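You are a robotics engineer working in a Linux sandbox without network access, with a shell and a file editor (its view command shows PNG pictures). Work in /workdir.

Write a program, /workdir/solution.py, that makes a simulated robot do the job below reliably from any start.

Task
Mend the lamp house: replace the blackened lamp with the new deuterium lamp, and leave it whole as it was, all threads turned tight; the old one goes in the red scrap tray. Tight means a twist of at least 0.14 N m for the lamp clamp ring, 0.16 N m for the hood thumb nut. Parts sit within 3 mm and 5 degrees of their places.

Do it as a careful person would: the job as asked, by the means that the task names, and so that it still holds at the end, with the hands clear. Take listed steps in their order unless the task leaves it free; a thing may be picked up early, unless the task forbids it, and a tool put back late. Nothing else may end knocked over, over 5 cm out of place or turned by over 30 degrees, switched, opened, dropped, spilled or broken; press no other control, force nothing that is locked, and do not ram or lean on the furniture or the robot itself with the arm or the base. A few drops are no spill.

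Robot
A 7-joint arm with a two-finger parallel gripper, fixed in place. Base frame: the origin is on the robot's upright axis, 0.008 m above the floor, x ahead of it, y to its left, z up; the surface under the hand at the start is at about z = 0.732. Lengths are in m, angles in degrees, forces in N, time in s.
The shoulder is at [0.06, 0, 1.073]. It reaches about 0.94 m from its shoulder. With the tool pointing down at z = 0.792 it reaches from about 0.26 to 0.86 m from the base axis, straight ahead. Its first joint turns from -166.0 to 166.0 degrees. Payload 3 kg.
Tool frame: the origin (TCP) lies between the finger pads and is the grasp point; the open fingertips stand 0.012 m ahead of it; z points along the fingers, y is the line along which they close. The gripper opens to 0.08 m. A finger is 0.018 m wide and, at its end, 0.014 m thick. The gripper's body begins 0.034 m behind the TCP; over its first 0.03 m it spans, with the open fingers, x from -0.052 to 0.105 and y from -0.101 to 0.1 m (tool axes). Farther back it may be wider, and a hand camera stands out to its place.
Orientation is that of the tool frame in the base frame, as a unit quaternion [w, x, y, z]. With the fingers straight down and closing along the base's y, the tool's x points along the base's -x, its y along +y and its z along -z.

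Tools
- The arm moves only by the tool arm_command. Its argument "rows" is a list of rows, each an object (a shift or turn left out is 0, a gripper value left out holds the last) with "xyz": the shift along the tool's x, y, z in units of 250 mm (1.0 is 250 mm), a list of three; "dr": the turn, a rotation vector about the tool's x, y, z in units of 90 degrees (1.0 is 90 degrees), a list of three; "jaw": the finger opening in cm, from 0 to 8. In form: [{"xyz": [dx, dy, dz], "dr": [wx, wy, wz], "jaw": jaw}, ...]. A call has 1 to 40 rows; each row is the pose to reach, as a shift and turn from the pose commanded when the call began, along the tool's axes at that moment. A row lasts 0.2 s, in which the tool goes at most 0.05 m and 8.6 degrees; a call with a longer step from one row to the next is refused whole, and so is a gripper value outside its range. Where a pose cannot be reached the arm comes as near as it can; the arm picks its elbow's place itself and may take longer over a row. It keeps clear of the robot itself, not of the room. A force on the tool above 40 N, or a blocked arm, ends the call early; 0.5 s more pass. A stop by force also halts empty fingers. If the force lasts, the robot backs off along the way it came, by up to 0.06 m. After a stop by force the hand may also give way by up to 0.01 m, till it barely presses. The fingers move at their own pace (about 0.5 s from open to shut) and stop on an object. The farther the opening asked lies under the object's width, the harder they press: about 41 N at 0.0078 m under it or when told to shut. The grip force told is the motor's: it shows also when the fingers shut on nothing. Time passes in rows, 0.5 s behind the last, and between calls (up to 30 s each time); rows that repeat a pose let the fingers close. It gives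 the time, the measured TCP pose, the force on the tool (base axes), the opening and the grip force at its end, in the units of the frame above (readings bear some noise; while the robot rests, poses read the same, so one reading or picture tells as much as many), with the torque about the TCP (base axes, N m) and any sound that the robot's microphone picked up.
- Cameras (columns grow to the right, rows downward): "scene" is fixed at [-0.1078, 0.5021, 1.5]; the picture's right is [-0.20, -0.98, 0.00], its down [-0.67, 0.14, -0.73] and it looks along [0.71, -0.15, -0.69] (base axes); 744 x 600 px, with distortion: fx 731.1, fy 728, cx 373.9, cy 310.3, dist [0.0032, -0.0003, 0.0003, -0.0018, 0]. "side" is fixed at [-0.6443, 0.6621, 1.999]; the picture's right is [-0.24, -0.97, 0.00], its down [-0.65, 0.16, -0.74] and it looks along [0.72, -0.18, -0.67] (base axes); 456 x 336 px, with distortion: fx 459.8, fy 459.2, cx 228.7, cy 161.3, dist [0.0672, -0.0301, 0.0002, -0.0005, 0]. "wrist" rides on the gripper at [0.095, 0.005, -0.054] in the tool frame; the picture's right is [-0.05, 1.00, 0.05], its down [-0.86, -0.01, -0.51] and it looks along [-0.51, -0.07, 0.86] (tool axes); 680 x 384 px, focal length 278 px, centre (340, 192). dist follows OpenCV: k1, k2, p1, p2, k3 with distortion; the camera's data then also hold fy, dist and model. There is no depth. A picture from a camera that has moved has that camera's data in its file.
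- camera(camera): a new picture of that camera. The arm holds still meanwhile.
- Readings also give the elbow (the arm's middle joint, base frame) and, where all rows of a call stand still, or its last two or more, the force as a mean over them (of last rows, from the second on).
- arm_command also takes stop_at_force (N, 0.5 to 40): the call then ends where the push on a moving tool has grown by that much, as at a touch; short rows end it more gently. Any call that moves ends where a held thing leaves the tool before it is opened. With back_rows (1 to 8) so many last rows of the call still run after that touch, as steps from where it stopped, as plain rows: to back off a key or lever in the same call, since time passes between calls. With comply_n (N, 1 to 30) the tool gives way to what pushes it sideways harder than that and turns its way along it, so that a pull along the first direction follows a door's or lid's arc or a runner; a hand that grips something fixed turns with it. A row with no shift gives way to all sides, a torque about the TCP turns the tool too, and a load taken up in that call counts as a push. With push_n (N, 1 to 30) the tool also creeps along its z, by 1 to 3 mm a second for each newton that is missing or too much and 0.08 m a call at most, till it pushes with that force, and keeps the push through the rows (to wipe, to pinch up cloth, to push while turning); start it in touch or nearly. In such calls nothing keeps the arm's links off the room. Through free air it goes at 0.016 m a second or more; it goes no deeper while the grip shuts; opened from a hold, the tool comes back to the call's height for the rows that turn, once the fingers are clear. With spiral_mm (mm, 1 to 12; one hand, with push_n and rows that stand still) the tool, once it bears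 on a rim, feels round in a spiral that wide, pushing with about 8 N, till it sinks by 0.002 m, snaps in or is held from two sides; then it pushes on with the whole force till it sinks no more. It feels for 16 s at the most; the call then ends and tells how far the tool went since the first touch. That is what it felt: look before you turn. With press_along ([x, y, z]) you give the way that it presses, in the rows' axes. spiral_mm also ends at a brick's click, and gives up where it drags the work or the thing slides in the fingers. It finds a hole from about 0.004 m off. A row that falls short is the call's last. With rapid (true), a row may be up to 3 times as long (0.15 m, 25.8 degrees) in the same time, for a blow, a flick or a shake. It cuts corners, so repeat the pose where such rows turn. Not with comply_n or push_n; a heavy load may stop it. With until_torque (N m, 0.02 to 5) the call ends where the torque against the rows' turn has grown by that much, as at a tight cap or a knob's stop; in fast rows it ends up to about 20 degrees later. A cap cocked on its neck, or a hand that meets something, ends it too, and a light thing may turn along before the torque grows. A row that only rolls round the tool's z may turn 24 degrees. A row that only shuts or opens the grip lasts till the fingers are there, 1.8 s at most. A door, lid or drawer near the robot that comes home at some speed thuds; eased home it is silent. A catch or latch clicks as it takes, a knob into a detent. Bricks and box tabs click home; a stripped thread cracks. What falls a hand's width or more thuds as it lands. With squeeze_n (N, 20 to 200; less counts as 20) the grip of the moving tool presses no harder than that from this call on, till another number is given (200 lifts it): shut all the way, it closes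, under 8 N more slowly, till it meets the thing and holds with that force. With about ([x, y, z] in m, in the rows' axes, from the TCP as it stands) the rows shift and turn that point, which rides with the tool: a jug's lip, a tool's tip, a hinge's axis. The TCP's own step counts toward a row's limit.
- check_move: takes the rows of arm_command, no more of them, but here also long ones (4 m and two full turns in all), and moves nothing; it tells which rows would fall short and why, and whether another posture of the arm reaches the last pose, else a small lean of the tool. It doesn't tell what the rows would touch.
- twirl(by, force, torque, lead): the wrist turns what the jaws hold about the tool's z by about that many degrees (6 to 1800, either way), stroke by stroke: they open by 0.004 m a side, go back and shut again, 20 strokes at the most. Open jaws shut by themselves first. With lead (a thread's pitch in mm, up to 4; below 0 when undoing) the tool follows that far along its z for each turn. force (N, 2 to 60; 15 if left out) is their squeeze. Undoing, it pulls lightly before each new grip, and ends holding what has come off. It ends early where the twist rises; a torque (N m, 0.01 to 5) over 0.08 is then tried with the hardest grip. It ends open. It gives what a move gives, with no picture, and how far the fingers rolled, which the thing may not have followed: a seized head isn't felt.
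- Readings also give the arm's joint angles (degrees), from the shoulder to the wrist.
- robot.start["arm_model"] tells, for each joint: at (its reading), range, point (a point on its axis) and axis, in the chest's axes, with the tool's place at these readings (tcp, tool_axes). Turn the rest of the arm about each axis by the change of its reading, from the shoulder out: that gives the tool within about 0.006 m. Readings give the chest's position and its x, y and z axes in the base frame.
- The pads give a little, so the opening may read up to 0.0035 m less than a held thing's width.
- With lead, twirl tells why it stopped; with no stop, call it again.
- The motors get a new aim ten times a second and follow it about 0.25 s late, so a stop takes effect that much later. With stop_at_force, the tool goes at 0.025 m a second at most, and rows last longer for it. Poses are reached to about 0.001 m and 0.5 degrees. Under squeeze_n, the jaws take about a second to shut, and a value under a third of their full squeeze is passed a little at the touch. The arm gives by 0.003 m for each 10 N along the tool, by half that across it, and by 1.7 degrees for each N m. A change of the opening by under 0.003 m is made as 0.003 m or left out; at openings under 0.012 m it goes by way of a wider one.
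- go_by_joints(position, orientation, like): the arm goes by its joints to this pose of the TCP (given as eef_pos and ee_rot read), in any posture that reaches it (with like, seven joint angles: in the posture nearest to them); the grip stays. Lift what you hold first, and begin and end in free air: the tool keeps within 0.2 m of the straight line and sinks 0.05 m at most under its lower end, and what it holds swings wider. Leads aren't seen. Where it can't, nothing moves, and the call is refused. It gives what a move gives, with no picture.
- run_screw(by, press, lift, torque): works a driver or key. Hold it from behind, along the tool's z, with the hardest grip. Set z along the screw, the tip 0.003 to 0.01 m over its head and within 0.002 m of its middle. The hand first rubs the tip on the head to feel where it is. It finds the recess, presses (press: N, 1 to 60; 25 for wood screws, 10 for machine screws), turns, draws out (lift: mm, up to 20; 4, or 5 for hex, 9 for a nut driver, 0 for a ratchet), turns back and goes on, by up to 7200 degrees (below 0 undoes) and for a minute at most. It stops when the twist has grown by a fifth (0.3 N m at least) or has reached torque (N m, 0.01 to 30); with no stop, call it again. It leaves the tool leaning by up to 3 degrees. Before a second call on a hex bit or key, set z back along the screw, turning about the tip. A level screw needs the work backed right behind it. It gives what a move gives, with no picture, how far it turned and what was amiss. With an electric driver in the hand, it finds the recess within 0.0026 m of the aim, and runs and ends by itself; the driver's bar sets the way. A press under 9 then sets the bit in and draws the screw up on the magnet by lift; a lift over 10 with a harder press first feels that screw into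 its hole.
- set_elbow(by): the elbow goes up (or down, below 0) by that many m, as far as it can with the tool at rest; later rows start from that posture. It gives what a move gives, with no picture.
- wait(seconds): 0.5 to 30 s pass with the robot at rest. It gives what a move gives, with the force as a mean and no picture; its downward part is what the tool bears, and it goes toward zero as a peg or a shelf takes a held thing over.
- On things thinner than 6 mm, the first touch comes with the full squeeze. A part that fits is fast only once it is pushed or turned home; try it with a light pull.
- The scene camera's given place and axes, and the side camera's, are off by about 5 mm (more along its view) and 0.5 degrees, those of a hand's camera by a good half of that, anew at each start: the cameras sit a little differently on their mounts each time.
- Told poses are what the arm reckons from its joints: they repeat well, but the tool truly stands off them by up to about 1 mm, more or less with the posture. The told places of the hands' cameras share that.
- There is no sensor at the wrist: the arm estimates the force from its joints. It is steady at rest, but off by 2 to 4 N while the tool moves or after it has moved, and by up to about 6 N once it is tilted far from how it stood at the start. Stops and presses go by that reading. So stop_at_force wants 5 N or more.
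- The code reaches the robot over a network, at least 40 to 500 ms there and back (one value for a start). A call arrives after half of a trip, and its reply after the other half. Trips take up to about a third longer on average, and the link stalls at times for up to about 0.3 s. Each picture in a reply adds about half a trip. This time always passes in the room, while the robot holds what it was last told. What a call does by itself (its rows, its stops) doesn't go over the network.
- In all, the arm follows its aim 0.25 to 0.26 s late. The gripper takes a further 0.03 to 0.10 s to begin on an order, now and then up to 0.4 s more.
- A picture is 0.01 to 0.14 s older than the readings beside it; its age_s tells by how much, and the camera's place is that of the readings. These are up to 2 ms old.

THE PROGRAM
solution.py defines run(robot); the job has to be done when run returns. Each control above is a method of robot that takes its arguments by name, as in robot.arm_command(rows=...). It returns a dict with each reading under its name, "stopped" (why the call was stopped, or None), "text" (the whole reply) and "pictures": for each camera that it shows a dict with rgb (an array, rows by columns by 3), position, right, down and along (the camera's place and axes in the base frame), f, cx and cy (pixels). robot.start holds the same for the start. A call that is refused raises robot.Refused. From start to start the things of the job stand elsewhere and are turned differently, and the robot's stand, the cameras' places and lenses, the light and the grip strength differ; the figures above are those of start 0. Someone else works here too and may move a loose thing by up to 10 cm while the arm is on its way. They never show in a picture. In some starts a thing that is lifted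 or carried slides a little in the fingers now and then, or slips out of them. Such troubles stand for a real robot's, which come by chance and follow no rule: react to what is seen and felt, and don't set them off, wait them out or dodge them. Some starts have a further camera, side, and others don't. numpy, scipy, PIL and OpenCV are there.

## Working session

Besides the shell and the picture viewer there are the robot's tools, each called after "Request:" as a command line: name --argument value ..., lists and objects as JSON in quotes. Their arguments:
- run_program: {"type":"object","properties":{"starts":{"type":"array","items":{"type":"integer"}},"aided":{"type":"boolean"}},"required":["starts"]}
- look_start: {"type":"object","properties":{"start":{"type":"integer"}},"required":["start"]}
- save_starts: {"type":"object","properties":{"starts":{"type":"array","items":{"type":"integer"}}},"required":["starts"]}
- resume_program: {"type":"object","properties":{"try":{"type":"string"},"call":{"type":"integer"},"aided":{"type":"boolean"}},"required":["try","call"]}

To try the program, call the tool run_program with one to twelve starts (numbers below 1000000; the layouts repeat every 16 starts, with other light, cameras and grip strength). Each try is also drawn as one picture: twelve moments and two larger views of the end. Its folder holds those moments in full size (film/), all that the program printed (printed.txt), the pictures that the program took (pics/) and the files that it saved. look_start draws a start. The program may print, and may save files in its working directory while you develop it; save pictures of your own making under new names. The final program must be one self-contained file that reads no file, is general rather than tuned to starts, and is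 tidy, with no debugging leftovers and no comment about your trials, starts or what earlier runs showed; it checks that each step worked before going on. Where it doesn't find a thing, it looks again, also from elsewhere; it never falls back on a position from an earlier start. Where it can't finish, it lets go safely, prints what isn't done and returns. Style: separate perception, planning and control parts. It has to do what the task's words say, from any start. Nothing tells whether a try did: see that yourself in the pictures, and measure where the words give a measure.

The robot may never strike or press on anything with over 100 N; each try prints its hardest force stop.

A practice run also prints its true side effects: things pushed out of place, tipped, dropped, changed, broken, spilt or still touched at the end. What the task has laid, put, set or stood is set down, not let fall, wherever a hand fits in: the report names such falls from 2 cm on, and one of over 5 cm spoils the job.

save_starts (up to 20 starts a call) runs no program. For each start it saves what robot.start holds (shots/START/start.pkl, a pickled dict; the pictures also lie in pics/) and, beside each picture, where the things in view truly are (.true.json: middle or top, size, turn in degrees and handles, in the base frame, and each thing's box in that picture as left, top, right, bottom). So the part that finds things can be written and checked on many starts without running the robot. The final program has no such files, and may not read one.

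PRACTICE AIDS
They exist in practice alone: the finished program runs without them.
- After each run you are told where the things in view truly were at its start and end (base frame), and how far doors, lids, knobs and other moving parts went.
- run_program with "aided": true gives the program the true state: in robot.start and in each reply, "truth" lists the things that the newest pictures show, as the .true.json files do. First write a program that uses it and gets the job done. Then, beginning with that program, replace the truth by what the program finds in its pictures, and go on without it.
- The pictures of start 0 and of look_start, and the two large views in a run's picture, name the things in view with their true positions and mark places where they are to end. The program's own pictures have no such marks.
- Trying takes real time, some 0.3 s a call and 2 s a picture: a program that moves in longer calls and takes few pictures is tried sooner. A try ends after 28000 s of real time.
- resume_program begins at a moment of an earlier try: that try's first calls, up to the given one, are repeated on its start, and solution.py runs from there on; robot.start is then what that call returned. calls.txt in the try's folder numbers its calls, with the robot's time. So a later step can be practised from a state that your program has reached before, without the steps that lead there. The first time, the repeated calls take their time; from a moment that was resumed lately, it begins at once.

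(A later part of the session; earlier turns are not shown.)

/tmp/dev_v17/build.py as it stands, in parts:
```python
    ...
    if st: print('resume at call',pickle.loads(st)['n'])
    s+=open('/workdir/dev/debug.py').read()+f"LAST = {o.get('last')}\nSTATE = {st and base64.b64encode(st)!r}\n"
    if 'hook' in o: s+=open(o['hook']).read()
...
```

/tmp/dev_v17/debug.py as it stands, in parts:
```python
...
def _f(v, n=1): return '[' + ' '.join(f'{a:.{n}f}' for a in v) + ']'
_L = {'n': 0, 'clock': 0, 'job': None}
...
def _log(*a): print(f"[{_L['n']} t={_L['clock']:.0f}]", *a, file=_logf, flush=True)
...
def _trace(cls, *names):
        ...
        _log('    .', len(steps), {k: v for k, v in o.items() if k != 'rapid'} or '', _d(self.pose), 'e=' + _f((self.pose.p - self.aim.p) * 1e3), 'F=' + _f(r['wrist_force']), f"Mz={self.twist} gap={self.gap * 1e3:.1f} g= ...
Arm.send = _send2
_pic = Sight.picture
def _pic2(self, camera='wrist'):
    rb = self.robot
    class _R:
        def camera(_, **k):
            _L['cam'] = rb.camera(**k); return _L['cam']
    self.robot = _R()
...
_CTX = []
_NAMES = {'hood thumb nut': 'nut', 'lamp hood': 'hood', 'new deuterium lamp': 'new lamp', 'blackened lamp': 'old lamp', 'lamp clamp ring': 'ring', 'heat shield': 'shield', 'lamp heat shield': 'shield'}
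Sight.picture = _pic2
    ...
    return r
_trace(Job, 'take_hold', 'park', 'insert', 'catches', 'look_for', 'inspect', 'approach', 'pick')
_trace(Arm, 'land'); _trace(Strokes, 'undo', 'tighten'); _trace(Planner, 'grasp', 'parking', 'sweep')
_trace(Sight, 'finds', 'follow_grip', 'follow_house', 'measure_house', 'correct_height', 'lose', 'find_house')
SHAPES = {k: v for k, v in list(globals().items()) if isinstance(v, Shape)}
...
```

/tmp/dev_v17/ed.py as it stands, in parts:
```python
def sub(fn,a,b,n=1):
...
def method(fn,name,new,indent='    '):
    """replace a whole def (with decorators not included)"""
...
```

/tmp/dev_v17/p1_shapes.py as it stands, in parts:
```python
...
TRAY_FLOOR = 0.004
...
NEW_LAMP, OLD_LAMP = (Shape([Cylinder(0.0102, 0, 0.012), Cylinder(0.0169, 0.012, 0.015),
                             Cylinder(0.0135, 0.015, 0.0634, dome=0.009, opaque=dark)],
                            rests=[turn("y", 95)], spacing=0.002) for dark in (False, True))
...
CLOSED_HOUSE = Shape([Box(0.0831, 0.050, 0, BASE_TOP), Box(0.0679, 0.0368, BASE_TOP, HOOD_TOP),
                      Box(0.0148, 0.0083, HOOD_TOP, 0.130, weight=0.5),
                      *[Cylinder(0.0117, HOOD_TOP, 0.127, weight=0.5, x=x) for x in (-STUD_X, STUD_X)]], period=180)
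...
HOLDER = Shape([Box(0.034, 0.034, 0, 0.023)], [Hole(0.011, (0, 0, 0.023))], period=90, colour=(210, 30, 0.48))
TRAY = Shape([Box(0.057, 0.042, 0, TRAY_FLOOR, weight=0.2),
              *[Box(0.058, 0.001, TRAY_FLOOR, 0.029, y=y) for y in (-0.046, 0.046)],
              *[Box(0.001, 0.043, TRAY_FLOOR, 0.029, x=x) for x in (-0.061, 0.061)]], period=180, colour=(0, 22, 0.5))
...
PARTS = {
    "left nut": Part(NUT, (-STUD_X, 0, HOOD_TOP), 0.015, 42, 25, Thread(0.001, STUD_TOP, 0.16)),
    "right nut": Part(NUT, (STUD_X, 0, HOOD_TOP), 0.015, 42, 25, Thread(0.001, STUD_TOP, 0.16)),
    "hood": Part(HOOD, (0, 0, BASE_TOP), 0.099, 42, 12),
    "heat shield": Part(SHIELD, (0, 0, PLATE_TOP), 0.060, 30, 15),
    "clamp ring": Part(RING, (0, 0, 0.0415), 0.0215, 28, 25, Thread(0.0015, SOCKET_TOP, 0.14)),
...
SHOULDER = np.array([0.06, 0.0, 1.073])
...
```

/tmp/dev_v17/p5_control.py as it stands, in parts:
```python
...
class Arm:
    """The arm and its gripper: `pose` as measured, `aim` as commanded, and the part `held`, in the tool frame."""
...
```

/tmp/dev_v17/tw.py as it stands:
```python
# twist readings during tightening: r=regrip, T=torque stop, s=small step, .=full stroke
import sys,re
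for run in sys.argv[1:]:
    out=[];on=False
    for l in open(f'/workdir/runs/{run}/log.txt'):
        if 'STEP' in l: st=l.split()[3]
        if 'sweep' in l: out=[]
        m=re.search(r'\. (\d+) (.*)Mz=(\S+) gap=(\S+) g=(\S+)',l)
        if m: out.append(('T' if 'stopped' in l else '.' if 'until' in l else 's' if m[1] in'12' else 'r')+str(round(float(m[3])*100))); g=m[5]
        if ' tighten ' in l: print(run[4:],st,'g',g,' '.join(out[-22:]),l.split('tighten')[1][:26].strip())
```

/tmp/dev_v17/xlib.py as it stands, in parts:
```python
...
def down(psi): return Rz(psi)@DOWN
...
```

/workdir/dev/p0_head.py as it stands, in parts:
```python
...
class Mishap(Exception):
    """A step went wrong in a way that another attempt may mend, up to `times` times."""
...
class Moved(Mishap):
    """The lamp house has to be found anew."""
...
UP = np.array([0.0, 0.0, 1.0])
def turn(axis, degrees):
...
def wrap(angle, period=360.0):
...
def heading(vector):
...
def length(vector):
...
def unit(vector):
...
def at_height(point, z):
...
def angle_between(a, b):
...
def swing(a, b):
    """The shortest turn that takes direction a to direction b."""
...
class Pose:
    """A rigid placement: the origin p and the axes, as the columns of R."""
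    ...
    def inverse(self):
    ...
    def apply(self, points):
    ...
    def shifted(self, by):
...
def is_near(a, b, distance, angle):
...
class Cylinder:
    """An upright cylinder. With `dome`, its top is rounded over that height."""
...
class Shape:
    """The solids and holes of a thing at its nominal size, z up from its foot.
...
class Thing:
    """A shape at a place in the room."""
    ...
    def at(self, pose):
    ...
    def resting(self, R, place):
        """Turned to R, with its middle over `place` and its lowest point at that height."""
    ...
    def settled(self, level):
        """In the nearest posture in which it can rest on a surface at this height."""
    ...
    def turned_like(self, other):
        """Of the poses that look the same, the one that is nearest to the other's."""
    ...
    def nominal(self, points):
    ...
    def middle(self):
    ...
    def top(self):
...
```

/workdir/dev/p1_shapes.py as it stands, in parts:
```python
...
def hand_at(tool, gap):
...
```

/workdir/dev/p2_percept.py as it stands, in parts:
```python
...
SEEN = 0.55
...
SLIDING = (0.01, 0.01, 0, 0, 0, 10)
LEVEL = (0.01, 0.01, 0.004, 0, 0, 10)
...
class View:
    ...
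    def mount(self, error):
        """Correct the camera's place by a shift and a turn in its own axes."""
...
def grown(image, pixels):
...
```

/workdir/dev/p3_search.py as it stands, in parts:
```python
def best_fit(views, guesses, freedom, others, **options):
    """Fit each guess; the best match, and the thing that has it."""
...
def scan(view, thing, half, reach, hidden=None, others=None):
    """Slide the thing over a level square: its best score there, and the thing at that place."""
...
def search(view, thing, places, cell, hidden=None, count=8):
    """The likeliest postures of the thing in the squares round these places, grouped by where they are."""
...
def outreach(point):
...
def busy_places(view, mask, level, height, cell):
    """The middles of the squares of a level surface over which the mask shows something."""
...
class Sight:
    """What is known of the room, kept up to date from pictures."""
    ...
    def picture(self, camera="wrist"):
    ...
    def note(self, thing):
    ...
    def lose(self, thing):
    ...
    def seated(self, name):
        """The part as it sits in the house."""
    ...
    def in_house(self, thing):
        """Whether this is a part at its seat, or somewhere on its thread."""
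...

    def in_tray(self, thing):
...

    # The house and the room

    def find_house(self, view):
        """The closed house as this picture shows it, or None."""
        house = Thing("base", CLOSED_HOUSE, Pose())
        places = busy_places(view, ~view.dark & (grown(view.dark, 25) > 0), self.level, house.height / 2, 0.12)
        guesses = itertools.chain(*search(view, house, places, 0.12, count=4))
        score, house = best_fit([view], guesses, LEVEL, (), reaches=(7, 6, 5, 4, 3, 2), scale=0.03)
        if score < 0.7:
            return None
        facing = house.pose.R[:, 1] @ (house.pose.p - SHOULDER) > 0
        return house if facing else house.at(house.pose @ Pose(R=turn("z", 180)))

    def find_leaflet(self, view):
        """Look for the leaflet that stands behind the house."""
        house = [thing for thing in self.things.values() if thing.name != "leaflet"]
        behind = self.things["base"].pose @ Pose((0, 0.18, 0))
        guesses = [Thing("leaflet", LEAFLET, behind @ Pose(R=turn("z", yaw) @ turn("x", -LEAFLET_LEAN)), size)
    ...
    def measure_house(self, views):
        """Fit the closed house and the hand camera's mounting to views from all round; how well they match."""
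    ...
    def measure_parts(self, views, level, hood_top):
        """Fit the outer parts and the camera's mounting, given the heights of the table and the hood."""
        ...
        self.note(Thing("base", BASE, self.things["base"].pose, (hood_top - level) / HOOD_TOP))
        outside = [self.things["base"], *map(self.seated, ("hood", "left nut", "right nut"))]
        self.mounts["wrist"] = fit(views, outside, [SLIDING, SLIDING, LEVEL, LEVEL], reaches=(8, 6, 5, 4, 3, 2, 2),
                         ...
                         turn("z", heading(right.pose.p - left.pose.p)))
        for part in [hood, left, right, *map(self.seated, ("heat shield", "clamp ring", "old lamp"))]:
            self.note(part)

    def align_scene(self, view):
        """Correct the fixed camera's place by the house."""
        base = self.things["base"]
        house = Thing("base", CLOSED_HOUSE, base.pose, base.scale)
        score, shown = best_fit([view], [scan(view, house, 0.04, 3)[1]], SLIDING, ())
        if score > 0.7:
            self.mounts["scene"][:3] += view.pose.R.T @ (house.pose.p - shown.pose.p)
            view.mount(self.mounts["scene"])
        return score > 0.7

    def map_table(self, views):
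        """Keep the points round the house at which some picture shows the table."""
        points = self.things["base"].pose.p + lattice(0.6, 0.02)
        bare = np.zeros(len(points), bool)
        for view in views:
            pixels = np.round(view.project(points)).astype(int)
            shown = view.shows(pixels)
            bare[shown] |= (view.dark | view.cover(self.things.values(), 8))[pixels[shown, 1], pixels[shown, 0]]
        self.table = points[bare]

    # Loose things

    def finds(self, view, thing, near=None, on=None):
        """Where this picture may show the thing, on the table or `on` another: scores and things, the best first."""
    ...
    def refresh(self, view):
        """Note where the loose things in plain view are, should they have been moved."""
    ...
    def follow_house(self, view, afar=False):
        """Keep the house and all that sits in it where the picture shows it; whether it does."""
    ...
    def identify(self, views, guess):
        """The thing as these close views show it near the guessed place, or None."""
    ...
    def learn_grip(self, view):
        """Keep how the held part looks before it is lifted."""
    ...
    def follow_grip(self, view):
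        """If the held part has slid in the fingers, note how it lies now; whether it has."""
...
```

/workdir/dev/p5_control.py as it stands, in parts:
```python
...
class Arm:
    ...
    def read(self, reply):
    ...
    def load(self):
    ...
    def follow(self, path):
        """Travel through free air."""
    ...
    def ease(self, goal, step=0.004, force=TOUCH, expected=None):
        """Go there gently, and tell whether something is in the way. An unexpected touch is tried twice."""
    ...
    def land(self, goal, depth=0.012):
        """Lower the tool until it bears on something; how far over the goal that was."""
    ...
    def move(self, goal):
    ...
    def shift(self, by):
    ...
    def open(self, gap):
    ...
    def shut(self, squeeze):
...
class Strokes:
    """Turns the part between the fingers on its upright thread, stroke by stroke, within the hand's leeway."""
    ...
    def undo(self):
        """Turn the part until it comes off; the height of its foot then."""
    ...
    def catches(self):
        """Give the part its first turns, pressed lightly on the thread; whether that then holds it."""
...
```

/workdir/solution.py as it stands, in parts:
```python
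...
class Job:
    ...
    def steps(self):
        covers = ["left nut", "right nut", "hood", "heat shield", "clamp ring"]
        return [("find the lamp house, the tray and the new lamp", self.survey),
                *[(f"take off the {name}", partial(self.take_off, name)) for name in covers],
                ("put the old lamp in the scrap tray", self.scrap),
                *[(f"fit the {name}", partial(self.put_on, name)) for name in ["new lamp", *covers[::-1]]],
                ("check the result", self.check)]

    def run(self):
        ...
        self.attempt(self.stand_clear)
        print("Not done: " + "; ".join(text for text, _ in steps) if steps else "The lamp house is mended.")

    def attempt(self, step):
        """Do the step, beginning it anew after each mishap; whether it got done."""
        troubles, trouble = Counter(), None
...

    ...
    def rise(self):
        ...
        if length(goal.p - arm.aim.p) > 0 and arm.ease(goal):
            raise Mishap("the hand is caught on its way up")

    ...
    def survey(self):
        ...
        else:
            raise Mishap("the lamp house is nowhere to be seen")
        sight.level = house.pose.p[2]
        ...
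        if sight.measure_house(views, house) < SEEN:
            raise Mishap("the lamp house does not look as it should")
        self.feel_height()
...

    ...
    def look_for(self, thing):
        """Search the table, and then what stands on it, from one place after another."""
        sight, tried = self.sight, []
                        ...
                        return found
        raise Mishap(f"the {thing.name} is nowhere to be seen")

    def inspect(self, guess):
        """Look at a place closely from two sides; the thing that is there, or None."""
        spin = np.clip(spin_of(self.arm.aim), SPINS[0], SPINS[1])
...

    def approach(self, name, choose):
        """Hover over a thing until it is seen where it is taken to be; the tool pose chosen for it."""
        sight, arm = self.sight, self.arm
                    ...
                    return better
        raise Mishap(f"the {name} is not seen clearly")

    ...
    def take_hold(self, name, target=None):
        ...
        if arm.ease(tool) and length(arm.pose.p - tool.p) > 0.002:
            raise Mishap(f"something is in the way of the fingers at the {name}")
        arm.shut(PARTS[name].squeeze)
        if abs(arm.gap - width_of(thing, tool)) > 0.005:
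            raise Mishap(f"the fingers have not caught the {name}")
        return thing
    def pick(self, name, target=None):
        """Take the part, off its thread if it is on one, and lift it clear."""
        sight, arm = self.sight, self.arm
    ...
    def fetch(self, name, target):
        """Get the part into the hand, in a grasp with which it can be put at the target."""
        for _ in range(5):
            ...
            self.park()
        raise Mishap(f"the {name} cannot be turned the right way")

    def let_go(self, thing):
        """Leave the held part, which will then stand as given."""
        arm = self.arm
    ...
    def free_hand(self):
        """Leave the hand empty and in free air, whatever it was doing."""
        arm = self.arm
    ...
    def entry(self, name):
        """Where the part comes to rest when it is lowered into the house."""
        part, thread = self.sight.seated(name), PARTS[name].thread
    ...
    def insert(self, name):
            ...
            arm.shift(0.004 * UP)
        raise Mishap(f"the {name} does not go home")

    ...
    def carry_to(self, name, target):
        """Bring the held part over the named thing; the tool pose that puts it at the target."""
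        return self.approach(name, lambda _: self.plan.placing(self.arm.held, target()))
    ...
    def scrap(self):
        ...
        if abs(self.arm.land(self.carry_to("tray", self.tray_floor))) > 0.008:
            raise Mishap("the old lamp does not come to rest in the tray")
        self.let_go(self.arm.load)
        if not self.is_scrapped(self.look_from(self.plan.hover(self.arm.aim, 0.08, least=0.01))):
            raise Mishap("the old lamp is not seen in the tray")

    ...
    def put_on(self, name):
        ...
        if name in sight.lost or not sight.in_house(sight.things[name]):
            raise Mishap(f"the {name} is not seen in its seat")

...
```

View /workdir/start0/pics/000_scene.png

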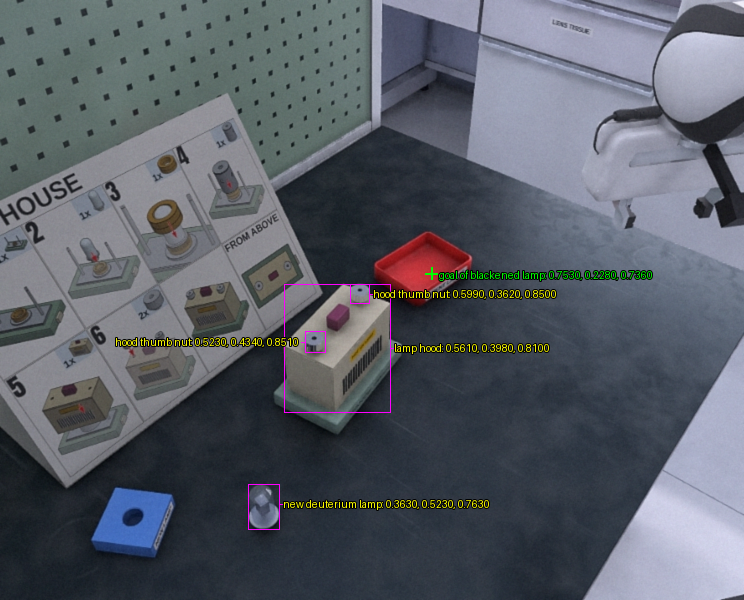

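```bash
cd /workdir && cat > dev/p4_plan.py <<'EOF'
# =============================================================================
# Planning
# =============================================================================

DOWN = np.diag([-1.0, 1.0, -1.0])
SPINS = (-90, 195)
UPPER_ARM, FOREARM, FOREARM_CRANK = 0.3266, 0.3928, 12.1
WRIST_OFFSET, TOOL_LENGTH, FINGERTIP = 0.088, 0.207, 0.012
KNUCKLE = Shape([Cylinder(0.065, -0.06, 0.06)], grain=0.05)
MARGINS = {"base": 0.0025, "leaflet": 0.015, "holder": 0.005, "tray": 0.003, "old lamp": 0.0015, "new lamp": 0.0015}
FREE = 0.015
STROKE_PLAY = 0.009

Leeway = namedtuple("Leeway", "height spins")


def azimuth(point):
    return heading(point - SHOULDER)


def tool_pose(point, spin, tilt=0.0):
    """The tool pointing down: spun against the way from the shoulder, and tilted about its closing line."""
    return Pose(point, turn("z", azimuth(point) + spin) @ DOWN @ turn("y", tilt))


def spin_for(point, closing):
    """The spin at which the fingers close along this direction."""
    return wrap(heading(closing) - 90 - azimuth(point) - np.mean(SPINS)) + np.mean(SPINS)


def spin_of(tool):
    return spin_for(tool.p, tool.R[:, 1])


def tilt_of(tool):
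    return heading((-tool.R[2, 2], tool.R[2, 0]))


def lean_of(held):
    """The tilt of the tool at which the held thing is upright; 0 if no tilt makes it so."""
    x, y, z = held.pose.R[:, 2]
    return heading((-z, x)) if abs(y) < 0.7 else 0.0


def to_polar(tool):
    return np.array([azimuth(tool.p), outreach(tool.p), tool.p[2], spin_of(tool), tilt_of(tool)])


def from_polar(bearing, out, z, spin, tilt):
    return tool_pose(at_height(SHOULDER + turn("z", bearing)[:, 0] * out, z), spin, tilt)


def knuckle(tool):
    """Where the wrist's middle joint lies, beside the tool's axis."""
    wrist = tool.p - TOOL_LENGTH * tool.R[:, 2]
    inward = -turn("z", azimuth(tool.p))[:, 0]
    return wrist + WRIST_OFFSET * unit(inward - (inward @ tool.R[:, 2]) * tool.R[:, 2])


def wrist_bend(tool):
    """How far the tool is bent from the line of the forearm, with the elbow up: downward and sideways."""
    joint = knuckle(tool)
    span = length(joint - SHOULDER)
    opening = np.degrees(np.arccos(np.clip((FOREARM ** 2 + span ** 2 - UPPER_ARM ** 2) / (2 * FOREARM * span), -1, 1)))
    forearm = heading((outreach(joint), SHOULDER[2] - joint[2])) + opening + FOREARM_CRANK
    outward, sideways, upward = tool.R[:, 2] @ turn("z", azimuth(joint))
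    return heading((outward, -upward)) - forearm, np.degrees(np.arcsin(abs(sideways)))


def slack(tool):
    """How much farther the arm could stretch; -1 where the wrist cannot take the pose without flipping over."""
    downward, sideways = wrist_bend(tool)
    if not SPINS[0] - 1 < spin_of(tool) < SPINS[1] + 1 or outreach(tool.p) < 0.24 or downward + 0.4 * sideways < 3:
        return -1.0
    return UPPER_ARM + FOREARM - length(knuckle(tool) - SHOULDER)


def drawn_in(tool):
    """The pose, drawn toward the shoulder where it is at the end of the arm's reach."""
    return tool.shifted(unit(SHOULDER - knuckle(tool)) * max(0, 0.003 - slack(tool)))


def way_out(tool):
    """The direction in which an empty hand leaves a grasp: between upward and backward."""
    return unit(UP - tool.R[:, 2])


def width_of(thing, tool):
    """The thing's width between the finger pads."""
    points = tool.local(thing.cloud)
    beside = np.maximum(np.abs(points[:, 0]) - 0.009, np.abs(points[:, 2]) - 0.01)
    return np.ptp(points[beside < max(0, beside.min() + 0.002), 1])


def opening_for(thing, tool):
    return min(0.08, width_of(thing, tool) + 0.014)


def gripped(thing, tool):
    """The thing in the tool frame, once the pads have squared it and drawn it to their middle."""
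    pose = tool.inverse() @ thing.pose
    line = max(pose.R.T, key=lambda axis: abs(axis[1])) if thing.shape.boxy else pose.R[:, 2]
    held = thing.at(Pose(R=swing(line, line * ((0, 1, 0) if abs(line[1]) > 0.7 else (1, 0, 1)))) @ pose)
    return held.at(held.pose.shifted((0, -held.middle[1], 0)))


def is_fit_to_place(held):
    """Whether the part lies in the hand as it must to go to its place."""
    if PARTS[held.name].thread:
        return held.pose.tilt > 177 and length(held.pose.p[:2]) < 0.0015
    return held.pose.tilt > (100 if held.shape in (OLD_LAMP, NEW_LAMP) else 172)


class Planner:
    """Chooses poses and paths at which the hand and its load are clear of what is known.

    It shuns the tool poses in `failed`.
    """

    def __init__(self, sight, arm):
        self.sight, self.arm = sight, arm
        self.failed = []

    def clearance(self, tool, gap, held=None, dip=0.0):
        """The room that is left round the hand and its load. The fingertips may `dip` below the table's top."""
        hand = hand_at(tool, gap)
        bodies = [Thing("knuckle", KNUCKLE, Pose(knuckle(tool))), *([held.at(tool @ held.pose)] if held else [])]
        lowest = np.min(hand.cloud[:, 2] + dip * (hand.shape.cloud[:, 2] > 0))
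        free = min(lowest, *(body.bottom for body in bodies)) - self.sight.level - 0.002
        for thing in self.sight.things.values():
            cloud = thing.cloud
            for body in (hand, *bodies):
                low, high = body.shape.bounds
                local = body.nominal(cloud)
                near = cloud[np.all((local > low - 0.04) & (local < high + 0.04), axis=1)]
                if len(near):
                    free = min(free, body.distance(near).min() - MARGINS.get(thing.name, 0.001))
        return free

    def lifted(self, tool, gap, most):
        """The pose raised just enough to be clear, or None."""
        rise = 0.0
        while rise <= most:
            free = self.clearance(tool.shifted(rise * UP), gap)
            if free >= 0:
                return tool.shifted(rise * UP)
            rise += 0.0002 - free
        return None

    def hover(self, tool, gap, held=None, least=0.02):
        """The nearest pose over this one from which the hand can travel."""
        way = UP if held else way_out(tool)
        for rise in np.arange(least, 0.35, 0.005):
            if self.clearance(tool.shifted(rise * way), gap, held) >= FREE:
                break
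        return tool.shifted(rise * way)

    def route(self, goal):
        """A path round the arm's axis and over whatever is in the way: low with a load, high without."""
        arm = self.arm
        start, end = to_polar(arm.aim), to_polar(goal)
        distance, turning = length((goal.p - arm.aim.p)[:2]), np.abs(end - start)[[0, 3, 4]].sum()
        stations = np.linspace(start, end, int(max(distance / 0.02, turning / 8)) + 2)
        for station in stations[1:-1]:
            station[2] = min(start[2], end[2]) if arm.held else max(start[2], end[2]) + min(0.025, 0.2 * distance)
            while (short := FREE - self.clearance(from_polar(*station), arm.gap, arm.held)) > 0:
                station[2] += short + 0.008
        count = np.arange(len(stations))
        stations[:, 2] = np.max(stations[:, 2] - 0.015 * np.abs(count - count[:, None]), axis=1)
        return [from_polar(*station) for station in stations[1:-1]] + [goal]

    def effort(self, tool):
        """How unwelcome a pose is, in degrees of tilt."""
        return (abs(tilt_of(tool)) + 0.02 * abs(spin_of(tool) - spin_of(self.arm.aim))
                + 3000 * max(0, 0.012 - slack(tool)) + 40 * sum(is_near(tool, old, 0.02, 18) for old in self.failed))

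    def elbow_room(self, tool, gap, thing):
        """How far the hand stays from the thing's neighbours, up to 2 cm."""
        hand = hand_at(tool, gap)
        cloud = np.vstack([other.cloud for other in self.sight.things.values() if other.name != thing.name])
        cloud = cloud[(cloud[:, 2] > hand.bottom) & (np.linalg.norm(cloud - tool.p, axis=1) < 0.17)]
        return hand.distance(cloud).min(initial=0.02)

    def leeway(self, part):
        """How low the hand can go round the part on its thread, and through which spins it can turn there."""
        point = self.sight.seated(part.name).pose.p + PARTS[part.name].grip * part.scale * UP
        gap, spins = 2 * part.radius + STROKE_PLAY, np.arange(*SPINS, 2)
        tools = (self.lifted(tool_pose(point, spin), gap, 0.008) for spin in spins[::8])
        point[2] = min((tool.p[2] for tool in tools if tool), default=point[2]) + 0.0003
        runs = itertools.groupby(spins, key=lambda spin: self.clearance(tool_pose(point, spin), gap) >= 0)
        window = max((list(run) for clear, run in runs if clear), key=lambda run: min(len(run), 15) + len(run) // 30,
                     default=[])
        if len(window) < 6:
            raise Mishap(f"there is no room to turn the {part.name}")
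        return Leeway(point[2], (window[0], window[-1]))

    # Taking

    def closings(self, thing):
        """The lines along which the fingers can close on the part, in groups: the better ones first."""
        axis = thing.pose.R[:, 2]
        if thing.shape.boxy:
            return [[next(line for line in thing.pose.R.T[1::-1] if abs(line[2]) < 0.75)]]
        if abs(axis[2]) > 0.95:
            return [[turn("z", self.sight.things["base"].pose.yaw + yaw)[:, 0] for yaw in range(0, 180, 15)]]
        return [[np.cross(UP, axis)], [axis]]

    def grasps(self, thing):
        """The tool poses that take the part, those nearest to its axis first."""
        part, axis = PARTS[thing.name], thing.pose.R[:, 2]
        grip = part.grip if axis[2] > 0.9 else min(part.grip, part.shape.height - 0.002)
        grip_point = thing.pose.apply(UP * thing.scale * (part.shape.height - grip if axis[2] < -0.9 else grip))
        for closings in self.closings(thing):
            point = thing.middle if closings[0] @ axis > 0.9 else grip_point
            tools = [tool_pose(point, spin_for(point, side * closing), tilt)
                     for closing in closings for side in (-1, 1) for tilt in range(-30, 61, 5)]
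            tools = [tool for tool in tools if slack(tool) > -0.008]
            tools.sort(key=lambda tool: 2 * angle_between(-tool.R[:, 2], axis) + self.effort(tool))
            for _, alike in itertools.groupby(tools, key=lambda tool: round(tilt_of(tool))):
                rated = []
                for tool in alike:
                    gap = opening_for(thing, tool)
                    if clear := self.lifted(drawn_in(tool), gap, 0.006):
                        rated.append((self.effort(tool) - 500 * self.elbow_room(clear, gap, thing), clear))
                yield from (tool for _, tool in sorted(rated, key=lambda pair: pair[0]))

    def grasp(self, thing, target=None):
        """A grasp with which the part can be put at the target, else the best there is, else None."""
        if PARTS[thing.name].thread and self.sight.in_house(thing):
            leeway = self.leeway(thing)
            height = max(leeway.height, thing.pose.p[2] + PARTS[thing.name].grip * thing.scale)
            return tool_pose(at_height(thing.pose.p, height), np.mean(leeway.spins))
        first = None
        for tool in self.grasps(thing):
            first = first or tool
            held = gripped(thing, tool)
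            if target is None or self.placing(held, target):
                return tool
            if not is_fit_to_place(held):
                break
        return first

    # Putting

    def can_put(self, tool, held):
        return slack(tool) > 0.003 and self.clearance(tool, opening_for(held, Pose()), dip=0.006) >= 0

    def placing(self, held, target):
        """The tool pose that brings the held part to the target or to a pose that looks the same, or None."""
        if not is_fit_to_place(held):
            return None
        if PARTS[held.name].thread:
            tool = tool_pose(target.p, self.leeway(held).spins[1] - 2)
            return tool.shifted(-tool.R @ held.pose.p)
        options = []
        for yaw in range(0, 360, held.shape.period or 10):
            tool = target @ Pose(R=turn("z", yaw)) @ held.pose.inverse()
            if self.can_put(tool, held):
                room = self.elbow_room(tool, opening_for(held, Pose()), held)
                options.append((self.effort(tool) - 500 * room + (200 if held.shape.period and yaw else 0), tool))
        return min(options, key=lambda pair: pair[0], default=(0, None))[1]

    def spots(self, radius):
        """A few free places on the table, well apart from each other: the handiest first."""
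        table = self.sight.table
        clouds = [(thing.cloud[::5, :2], thing.top - self.sight.level) for thing in self.sight.things.values()]
        rated = []
        for spot in table[::3]:
            if 0.42 < outreach(spot) < 0.70 and all(length((spot - old.p)[:2]) > 0.07 for old in self.failed):
                inland = np.sum(np.linalg.norm(table - spot, axis=1) < 0.13) / (np.pi * 6.5 ** 2)
                room = [(np.linalg.norm(cloud - spot[:2], axis=1).min() - radius, top) for cloud, top in clouds]
                if inland > 0.75 and min(room)[0] > 0.035:
                    crowding = sum(max(0, (0.11 if top > 0.04 else 0.08) - free) for free, top in room)
                    rated.append((length((spot - self.arm.pose.p)[:2]) + 4 * crowding + max(0, 0.97 - inland), spot))
        spots = []
        for _, spot in sorted(rated, key=lambda pair: pair[0]):
            if len(spots) < 5 and all(length(spot - other) > 0.07 for other in spots):
                spots.append(spot.copy())
        return spots

    def parking(self, held):
        """The tool pose that sets the held part on the table: upright if it can, else on its side. Or None."""
        lean, spots = lean_of(held), self.spots(held.radius)
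        for rest, spot, off in itertools.product((0, 90, 180), spots, np.linspace(0, PARTS[held.name].settles, 6)):
            tilt = lean - np.sign(lean) * (rest + off)
            liked = 90 if rest else spin_of(self.arm.aim)
            for spin in sorted(np.arange(*SPINS, 15), key=lambda spin: abs(spin - liked)) if abs(tilt) < 62 else ():
                tool = held.resting(tool_pose(spot, spin, tilt).R @ held.pose.R, spot).pose @ held.pose.inverse()
                if slack(tool) > 0.02 and self.can_put(tool, held):
                    return tool
        return None

    # Looking

    def viewpoint(self, point, height, spin):
        """A pose from which the hand camera looks at the point."""
        tool = from_polar(azimuth(point), np.clip(outreach(point), 0.36, 0.76), self.sight.level + height, spin, 0)
        return self.hover(tool, 0.08, self.arm.held, least=0)

    def lookouts(self, near):
        """Poses that overlook the table, beginning over this point."""
        yield self.viewpoint(near, 0.25, 90)
        for bearing, out, spin in ((0, 0.45, 0), (25, 0.7, 180), (-25, 0.7, 180), (-45, 0.5, 90), (45, 0.5, 90)):
            bearing = np.clip(azimuth(near) + bearing, -40, 120)
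            yield self.viewpoint(SHOULDER + turn("z", bearing)[:, 0] * out, 0.33, spin)


EOF
cat > dev/p6_job.py <<'EOF'
# =============================================================================
# The job
# =============================================================================


class Job:
    def __init__(self, robot):
        self.arm = Arm(robot)
        self.sight = Sight(robot, self.arm)
        self.plan = Planner(self.sight, self.arm)
        self.chosen = self.arm.pose

    def steps(self):
        covers = ["left nut", "right nut", "hood", "heat shield", "clamp ring"]
        return [("find the lamp house, the tray and the new lamp", self.survey),
                *[(f"take off the {name}", partial(self.take_off, name)) for name in covers],
                ("put the old lamp in the scrap tray", self.scrap),
                *[(f"fit the {name}", partial(self.put_on, name)) for name in ["new lamp", *covers[::-1]]],
                ("check the result", self.check)]

    def run(self):
        steps = self.steps()
        while steps and self.attempt(steps[0][1]):
            steps.pop(0)
        self.attempt(self.stand_clear)
        print("Not done: " + "; ".join(text for text, _ in steps) if steps else "The lamp house is mended.")

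    def attempt(self, step):
        """Do the step, beginning it anew after each mishap; whether it got done."""
        troubles, trouble = Counter(), Mishap()
        self.plan.failed.clear()
        while troubles[str(trouble)] < trouble.times:
            try:
                self.free_hand()
                if isinstance(trouble, Moved):
                    self.find_house_again()
                step()
                return True
            except Exception as error:
                print(f"Trouble: {error}.")
                trouble = error if isinstance(error, Mishap) else Mishap(type(error).__name__)
                troubles[str(trouble)] += 1
                if isinstance(trouble, Slip):
                    self.sight.lose(trouble.part)
                else:
                    self.plan.failed.append(self.chosen)
        return False

    # Moving and looking

    def travel(self, goal):
        self.arm.follow(self.plan.route(goal))

    def rise(self):
        """Draw the hand and its load out into free air; whether they got there."""
        arm = self.arm
        goal = self.plan.hover(arm.aim, arm.gap, arm.held, least=0)
        return length(goal.p - arm.aim.p) == 0 or not arm.ease(goal, force=PULL)

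    def look_from(self, tool):
        self.travel(tool)
        return self.sight.picture()

    def pictures_round(self, near):
        for tool in self.plan.lookouts(near):
            yield self.look_from(tool)
            yield self.sight.picture("scene")

    def stand_clear(self):
        bearing, out, _, spin, _ = to_polar(self.arm.aim)
        self.travel(from_polar(bearing, min(out, 0.45), self.sight.level + 0.3, spin, 0))

    def survey(self):
        sight = self.sight
        sight.things.clear()
        overview = sight.picture("scene")
        if not any(map(sight.find_house, itertools.chain([overview], self.pictures_round(self.arm.pose.p)))):
            raise Mishap("the lamp house is nowhere to be seen")
        views = [self.look_from(self.plan.viewpoint(sight.things["base"].pose.p, height, spin))
                 for height, spin in ((0.27, 0), (0.19, -85), (0.19, 5), (0.19, 95), (0.19, 185))]
        if sight.measure_house(views) < SEEN:
            raise Mishap("the lamp house does not look as it should")
        sight.take_stock(overview, views)
        sight.measure_parts(views, *self.feel_heights())
        self.find_lost()

    def feel_heights(self):
        """The true heights of the table and of the hood, which is touched on either side of a nut."""
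        nut = self.sight.seated("left nut")
        spin = min((spin_for(nut.pose.p, side * nut.pose.R[:, 1]) for side in (-1, 1)),
                   key=lambda spin: abs(spin - np.mean(SPINS)))
        self.arm.open(0.04)
        level = self.feel(self.plan.spots(0.03)[0], spin, 0.022)
        return level, self.feel(nut.pose.p + (level - self.sight.level) * UP, spin, 0.009)

    def feel(self, point, spin, doubt):
        """The height at which the fingertips meet the surface that is seen at this point."""
        arm, tool = self.arm, tool_pose(point + FINGERTIP * UP, spin)
        self.chosen = tool
        self.travel(tool.shifted(0.045 * UP))
        if arm.ease(tool.shifted(doubt * UP)) or not arm.ease(tool.shifted(-(doubt + 0.003) * UP), 0.0015):
            raise Mishap("a surface is not felt where it is seen")
        height = arm.pose.p[2] - FINGERTIP
        arm.shift(0.04 * UP)
        return height

    def find_house_again(self):
        views = self.pictures_round(self.sight.things["base"].pose.p)
        if not any(self.sight.follow_house(view, afar=True) for view in views):
            raise Moved("the lamp house is nowhere to be seen")

    def find_lost(self):
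        for thing in list(self.sight.lost.values()):
            self.sight.note(self.look_for(thing).turned_like(thing))

    def look_for(self, thing):
        """Search the table, and then what stands on it, from one place after another."""
        tried = []
        for view in self.pictures_round(thing.middle):
            for guess in self.sight.guesses(view, thing):
                if all(length(guess.middle - place) > 0.01 for place in tried):
                    tried.append(guess.middle)
                    if found := self.inspect(guess):
                        return found
        raise Mishap(f"the {thing.name} is nowhere to be seen")

    def inspect(self, guess):
        """Look at a place closely from two sides; the thing that is there, or None."""
        spin = np.clip(spin_of(self.arm.aim), *SPINS)
        height = guess.top - self.sight.level + 0.05
        return self.sight.identify([self.look_from(self.plan.viewpoint(guess.middle, height, spin))
                                    for spin in (spin, spin + (100 if spin < 90 else -100))], guess)

    def locate(self, name, viewpoint):
        """The thing as it is seen now, from this pose or, failing that, from elsewhere."""
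        view = self.look_from(viewpoint)
        self.sight.refresh(view)
        self.sight.check(view, name)
        self.find_lost()
        return self.sight.things[name]

    def approach(self, name, choose):
        """Hover over a thing until it is seen where it is taken to be; the tool pose chosen for it."""
        sight, arm = self.sight, self.arm
        for _ in range(5):
            self.find_lost()
            if not (tool := choose(sight.things[name])):
                raise Mishap(f"the hand cannot work at the {name}")
            self.chosen = tool
            view = self.look_from(self.plan.hover(tool, arm.gap if arm.held else 0.08, arm.held, least=0.035))
            if arm.held:
                sight.follow_grip(view)
            sight.check(view, name)
            sight.refresh(view)
            if name in sight.things and (better := choose(sight.things[name])) and is_near(better, tool, 0.004, 6):
                return better
        raise Mishap(f"the {name} is not seen clearly")

    # Taking and putting

    def take_hold(self, name, target):
        """Close the fingers on the part, in a grasp that suits the target if there is one."""
        arm = self.arm
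        tool = self.approach(name, lambda thing: self.plan.grasp(thing, target))
        thing, way = self.sight.things[name], way_out(tool)
        arm.move(tool.shifted((arm.aim.p - tool.p) @ way * way))
        arm.open(opening_for(thing, tool))
        if arm.ease(tool) and length(arm.pose.p - tool.p) > 0.002:
            raise Mishap(f"something is in the way of the fingers at the {name}")
        arm.shut(PARTS[name].squeeze)
        if abs(arm.gap - width_of(thing, tool)) > 0.005:
            raise Mishap(f"the fingers have not caught the {name}")
        return thing

    def pick(self, name, target=None):
        """Take the part, off its thread if it is on one, and lift it clear."""
        sight, arm = self.sight, self.arm
        thing = self.take_hold(name, target)
        if PARTS[name].thread and sight.in_house(thing):
            foot = Strokes(arm, thing, self.plan.leeway(thing)).undo()
            thing = thing.at(Pose(at_height(arm.pose.p, foot), thing.pose.R))
        arm.held = gripped(thing, arm.pose)
        del sight.things[name]
        sight.learn_grip(sight.picture())
        self.lift()
        sight.follow_grip(sight.picture())

    def lift(self):
        """Raise the held part into free air. If it sticks, leave it where it was."""
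        start, part = self.arm.aim, self.arm.load
        if not self.rise():
            self.arm.ease(start)
            self.let_go(part)
            raise Mishap(f"the {part.name} is stuck")

    def fetch(self, name, target):
        """Get the part into the hand, in a grasp with which it can be put at the target."""
        for _ in range(7):
            self.find_lost()
            self.pick(name, target())
            if self.plan.placing(self.arm.held, target()):
                return
            self.park()
        raise Mishap(f"the {name} cannot be turned the right way")

    def carry_to(self, name, target):
        """Bring the held part over the named thing; the tool pose that puts it at the target."""
        return self.approach(name, lambda _: self.plan.placing(self.arm.held, target()))

    def withdraw(self):
        """Open the fingers a little, draw the hand out into free air, and open them wide."""
        self.arm.open(min(0.08, self.arm.gap + 0.013))
        if not self.rise():
            raise Mishap("the hand is caught on its way up")
        self.arm.open(0.08)

    def let_go(self, thing):
        """Leave the held part, which will then stand as given."""
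        self.sight.note(thing)
        self.withdraw()

    def park(self):
        """Set the held part down at a free place on the table, or else on whatever is below it."""
        sight, arm, plan = self.sight, self.arm, self.plan
        for _ in range(5):
            if not (tool := plan.parking(arm.held)):
                break
            self.chosen = tool
            view = self.look_from(plan.hover(tool, arm.gap, arm.held))
            sight.refresh(view)
            if sight.follow_grip(view) or plan.clearance(tool.shifted(0.007 * UP), arm.gap, arm.held) < 0:
                continue
            if arm.land(tool) < 0.01:
                self.let_go(arm.load.settled(sight.level))
                return
            plan.failed.append(tool)
            arm.shift(0.02 * UP)
        arm.land(arm.aim.shifted((sight.level - arm.load.bottom) * UP))
        part = arm.load
        self.let_go(part)
        sight.lose(part)
        raise Mishap(f"there is no place for the {part.name} on the table")

    def free_hand(self):
        """Leave the hand empty and in free air, whatever it was doing."""
        if self.arm.held:
            self.lift()
            self.park()
        elif self.arm.gap < 0.075 or self.plan.clearance(self.arm.aim, 0.08) < FREE / 2:
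            self.withdraw()

    def entry(self, name):
        """Where the part comes to rest when it is lowered into the house."""
        part, thread = self.sight.seated(name), PARTS[name].thread
        return part.pose.shifted((thread.top - PARTS[name].seat[2]) * part.scale * UP) if thread else part.pose

    def landings(self, name, play):
        """Lower the held part into the house, at its place and then round it; pause whenever it gets down."""
        arm = self.arm
        tool = self.carry_to("base", partial(self.entry, name))
        rings = [turn("z", yaw)[:, 0] * radius for radius in (0.0015, 0.003) for yaw in range(0, 360, 60)]
        for goal in [tool, *map(tool.shifted, rings)]:
            arm.move(Pose(at_height(goal.p, arm.aim.p[2]), goal.R))
            if abs(arm.land(goal)) < play:
                yield
            arm.shift(0.004 * UP)
        raise Mishap(f"the {name} does not go home")

    def set_in(self, name):
        next(self.landings(name, 0.0022))
        self.let_go(self.sight.seated(name).turned_like(self.arm.load))

    def screw_on(self, name):
        sight, arm = self.sight, self.arm
        for _ in self.landings(name, 0.0035):
            strokes = Strokes(arm, arm.held.at(self.entry(name)), self.plan.leeway(arm.held))
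            if strokes.catches():
                break
        arm.held = None
        sight.note(sight.seated(name))
        foot = strokes.tighten()
        self.withdraw()
        if foot > sight.things[name].pose.p[2] + 0.003:
            raise Mishap(f"the {name} is tight before it is home")

    # The steps

    def take_off(self, name):
        self.find_lost()
        if not self.sight.is_aside(self.sight.things[name]):
            self.pick(name)
            self.park()

    def tray_floor(self):
        return self.sight.things["tray"].pose.shifted(TRAY_FLOOR * UP)

    def scrap(self):
        sight, arm = self.sight, self.arm
        self.find_lost()
        if sight.in_tray(sight.things["old lamp"]) and not self.plan.grasp(sight.things["old lamp"]):
            return
        self.fetch("old lamp", self.tray_floor)
        if abs(arm.land(self.carry_to("tray", self.tray_floor))) > 0.008:
            raise Mishap("the old lamp does not come to rest in the tray")
        self.let_go(arm.load)
        if not sight.in_tray(self.locate("old lamp", self.plan.hover(arm.aim, 0.08, least=0.01))):
            raise Mishap("the old lamp is not seen in the tray")

    def put_on(self, name):
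        self.fetch(name, partial(self.entry, name))
        if PARTS[name].thread:
            self.screw_on(name)
        else:
            self.set_in(name)
        if not self.sight.in_house(self.locate(name, self.plan.hover(self.arm.aim, 0.08, least=0.01))):
            raise Mishap(f"the {name} is not seen in its seat")

    def check(self):
        sight = self.sight
        self.find_lost()
        if not sight.in_tray(self.locate("old lamp", self.plan.viewpoint(sight.things["tray"].pose.p, 0.15, 0))):
            self.scrap()
        for name in ("left nut", "right nut"):
            if not sight.in_house(self.locate(name, self.plan.viewpoint(sight.things["base"].pose.p, 0.19, 0))):
                self.put_on(name)


def run(robot):
    Job(robot).run()
EOF
python3 - <<'EOF'
exec(open('/workdir/dev/ed.py').read())
method('p3_search.py','find_house','''
    def find_house(self, view):
        """Note the closed house and its leaflet where this picture shows them; whether it shows the house."""
        house = Thing("base", CLOSED_HOUSE, Pose())
        places = busy_places(view, ~view.dark & (grown(view.dark, 25) > 0), self.level, house.height / 2, 0.12)
        guesses = itertools.chain(*search(view, house, places, 0.12, count=4))
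        score, house = best_fit([view], guesses, LEVEL, (), reaches=(7, 6, 5, 4, 3, 2), scale=0.03)
        if score < 0.7:
            return False
        facing = house.pose.R[:, 1] @ (house.pose.p - SHOULDER) > 0
        self.level = house.pose.p[2]
        self.note(house if facing else house.at(house.pose @ Pose(R=turn("z", 180))))
        self.find_leaflet(view)
        return True
''')
method('p3_search.py','align_scene','''
    def align_scene(self, view):
        """Correct the fixed camera's place by the house."""
        house = self.things["base"]
        score, shown = best_fit([view], [scan(view, house, 0.04, 3)[1]], SLIDING, ())
        if score > 0.7:
            self.mounts["scene"][:3] += view.pose.R.T @ (house.pose.p - shown.pose.p)
            view.mount(self.mounts["scene"])

    def take_stock(self, overview, views):
        """Note what the fixed camera shows round the house, and how far the table goes."""
        self.align_scene(overview)
        self.find_leaflet(overview)
        house = self.things["base"]
        for name, shape in (("tray", TRAY), ("holder", HOLDER), ("new lamp", NEW_LAMP)):
            thing = Thing(name, shape, house.pose, house.scale)
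            if finds := self.finds(overview, thing):
                self.note(finds[0][1])
            elif name != "holder":
                self.lose(thing)
        self.map_table([overview, *views])
''')
sub('p3_search.py','''    # The house and the room
''','''    def is_aside(self, thing):
        """Whether the thing is on the table, well away from the house."""
        return thing.bottom < self.level + 0.002 and self.things["base"].distance(thing.cloud).min() > 0.08

    # The house and the room
''')
sub('debug.py',"_trace(Job, 'take_hold', 'park', 'insert', 'catches', 'look_for', 'inspect', 'approach', 'pick')","_trace(Job, 'take_hold', 'park', 'set_in', 'feel', 'look_for', 'inspect', 'approach', 'pick')")
sub('debug.py',"_trace(Strokes, 'undo', 'tighten'); _trace(Planner, 'grasp', 'parking', 'sweep')","_trace(Strokes, 'undo', 'tighten', 'catches'); _trace(Planner, 'grasp', 'parking', 'leeway')")
sub('debug.py',"'correct_height'","'measure_parts'")
sub('debug.py',"Arm.send = _send2\n","""Arm.send = _send2
_re = Arm.raise_elbow
def _re2(self):
    n, j = _L['n'], self.joints; _re(self)
    if n != _L['n']: _log('    ELBOW', _f(j, 0), '->', _f(self.joints, 0), 'e=' + _f((self.pose.p - self.aim.p) * 1e3), _L['reply']['text'][:100])
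Arm.raise_elbow = _re2
""")
sub('tw.py',"'sweep'","'catches'")
EOF
python3 dev/build.py dev; ls runs | tail -15; python3 -c "
import pickle; d=pickle.load(open('/workdir/shots/0/start.pkl','rb')); print(d['arm_model']['range'])"
```

```text
2012 lines
016_start5
016_start6
017_start1
017_start10
017_start11
017_start12
017_start13
017_start15
017_start2
017_start3
017_start4
017_start7
017_start8
017_start9
018_start2
[[-164.0, 164.0], [-99.0, 99.0], [-164.0, 164.0], [6.0, 174.0], [-164.0, 164.0], [-33.0, 179.0], [-209.0, 119.0]]
```

```bash
cd /workdir && wc -l dev/p*.py && grep -n "take_stock\|is_aside\|def leeway\|def landings" dev/p*.py && ls /tmp/dev_v17 && ls runs/017_start2 | head -30
```

```text
  358 dev/p0_head.py
   79 dev/p1_shapes.py
  248 dev/p2_percept.py
  376 dev/p3_search.py
  307 dev/p4_plan.py
  215 dev/p5_control.py
  329 dev/p6_job.py
 1912 total
dev/p3_search.py:142:    def is_aside(self, thing):
dev/p3_search.py:209:    def take_stock(self, overview, views):
dev/p4_plan.py:184:    def leeway(self, part):
dev/p6_job.py:83:        sight.take_stock(overview, views)
dev/p6_job.py:257:    def landings(self, name, play):
dev/p6_job.py:290:        if not self.sight.is_aside(self.sight.things[name]):
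build.py
debug.py
dims.py
e1.py
e10.py
e11.py
e2.py
e3.py
e4.py
e5.py
e6.py
e7.py
e8.py
e9.py
ed.py
h1.py
hand.py
held.py
lg.sh
lib.py
mont.py
p0_head.py
p1_shapes.py
p2_percept.py
p3_search.py
p4_plan.py
p5_control.py
p6_job.py
summ.py
tools.py
tw.py
xlib.py
ylib.py
calls.txt
ctx.pkl
film
film.png
log.txt
pics
printed.txt
solution.py
state0.pkl
state1.pkl
state10.pkl
state11.pkl
state2.pkl
state3.pkl
state4.pkl
state5.pkl
state6.pkl
state7.pkl
state8.pkl
state9.pkl
```

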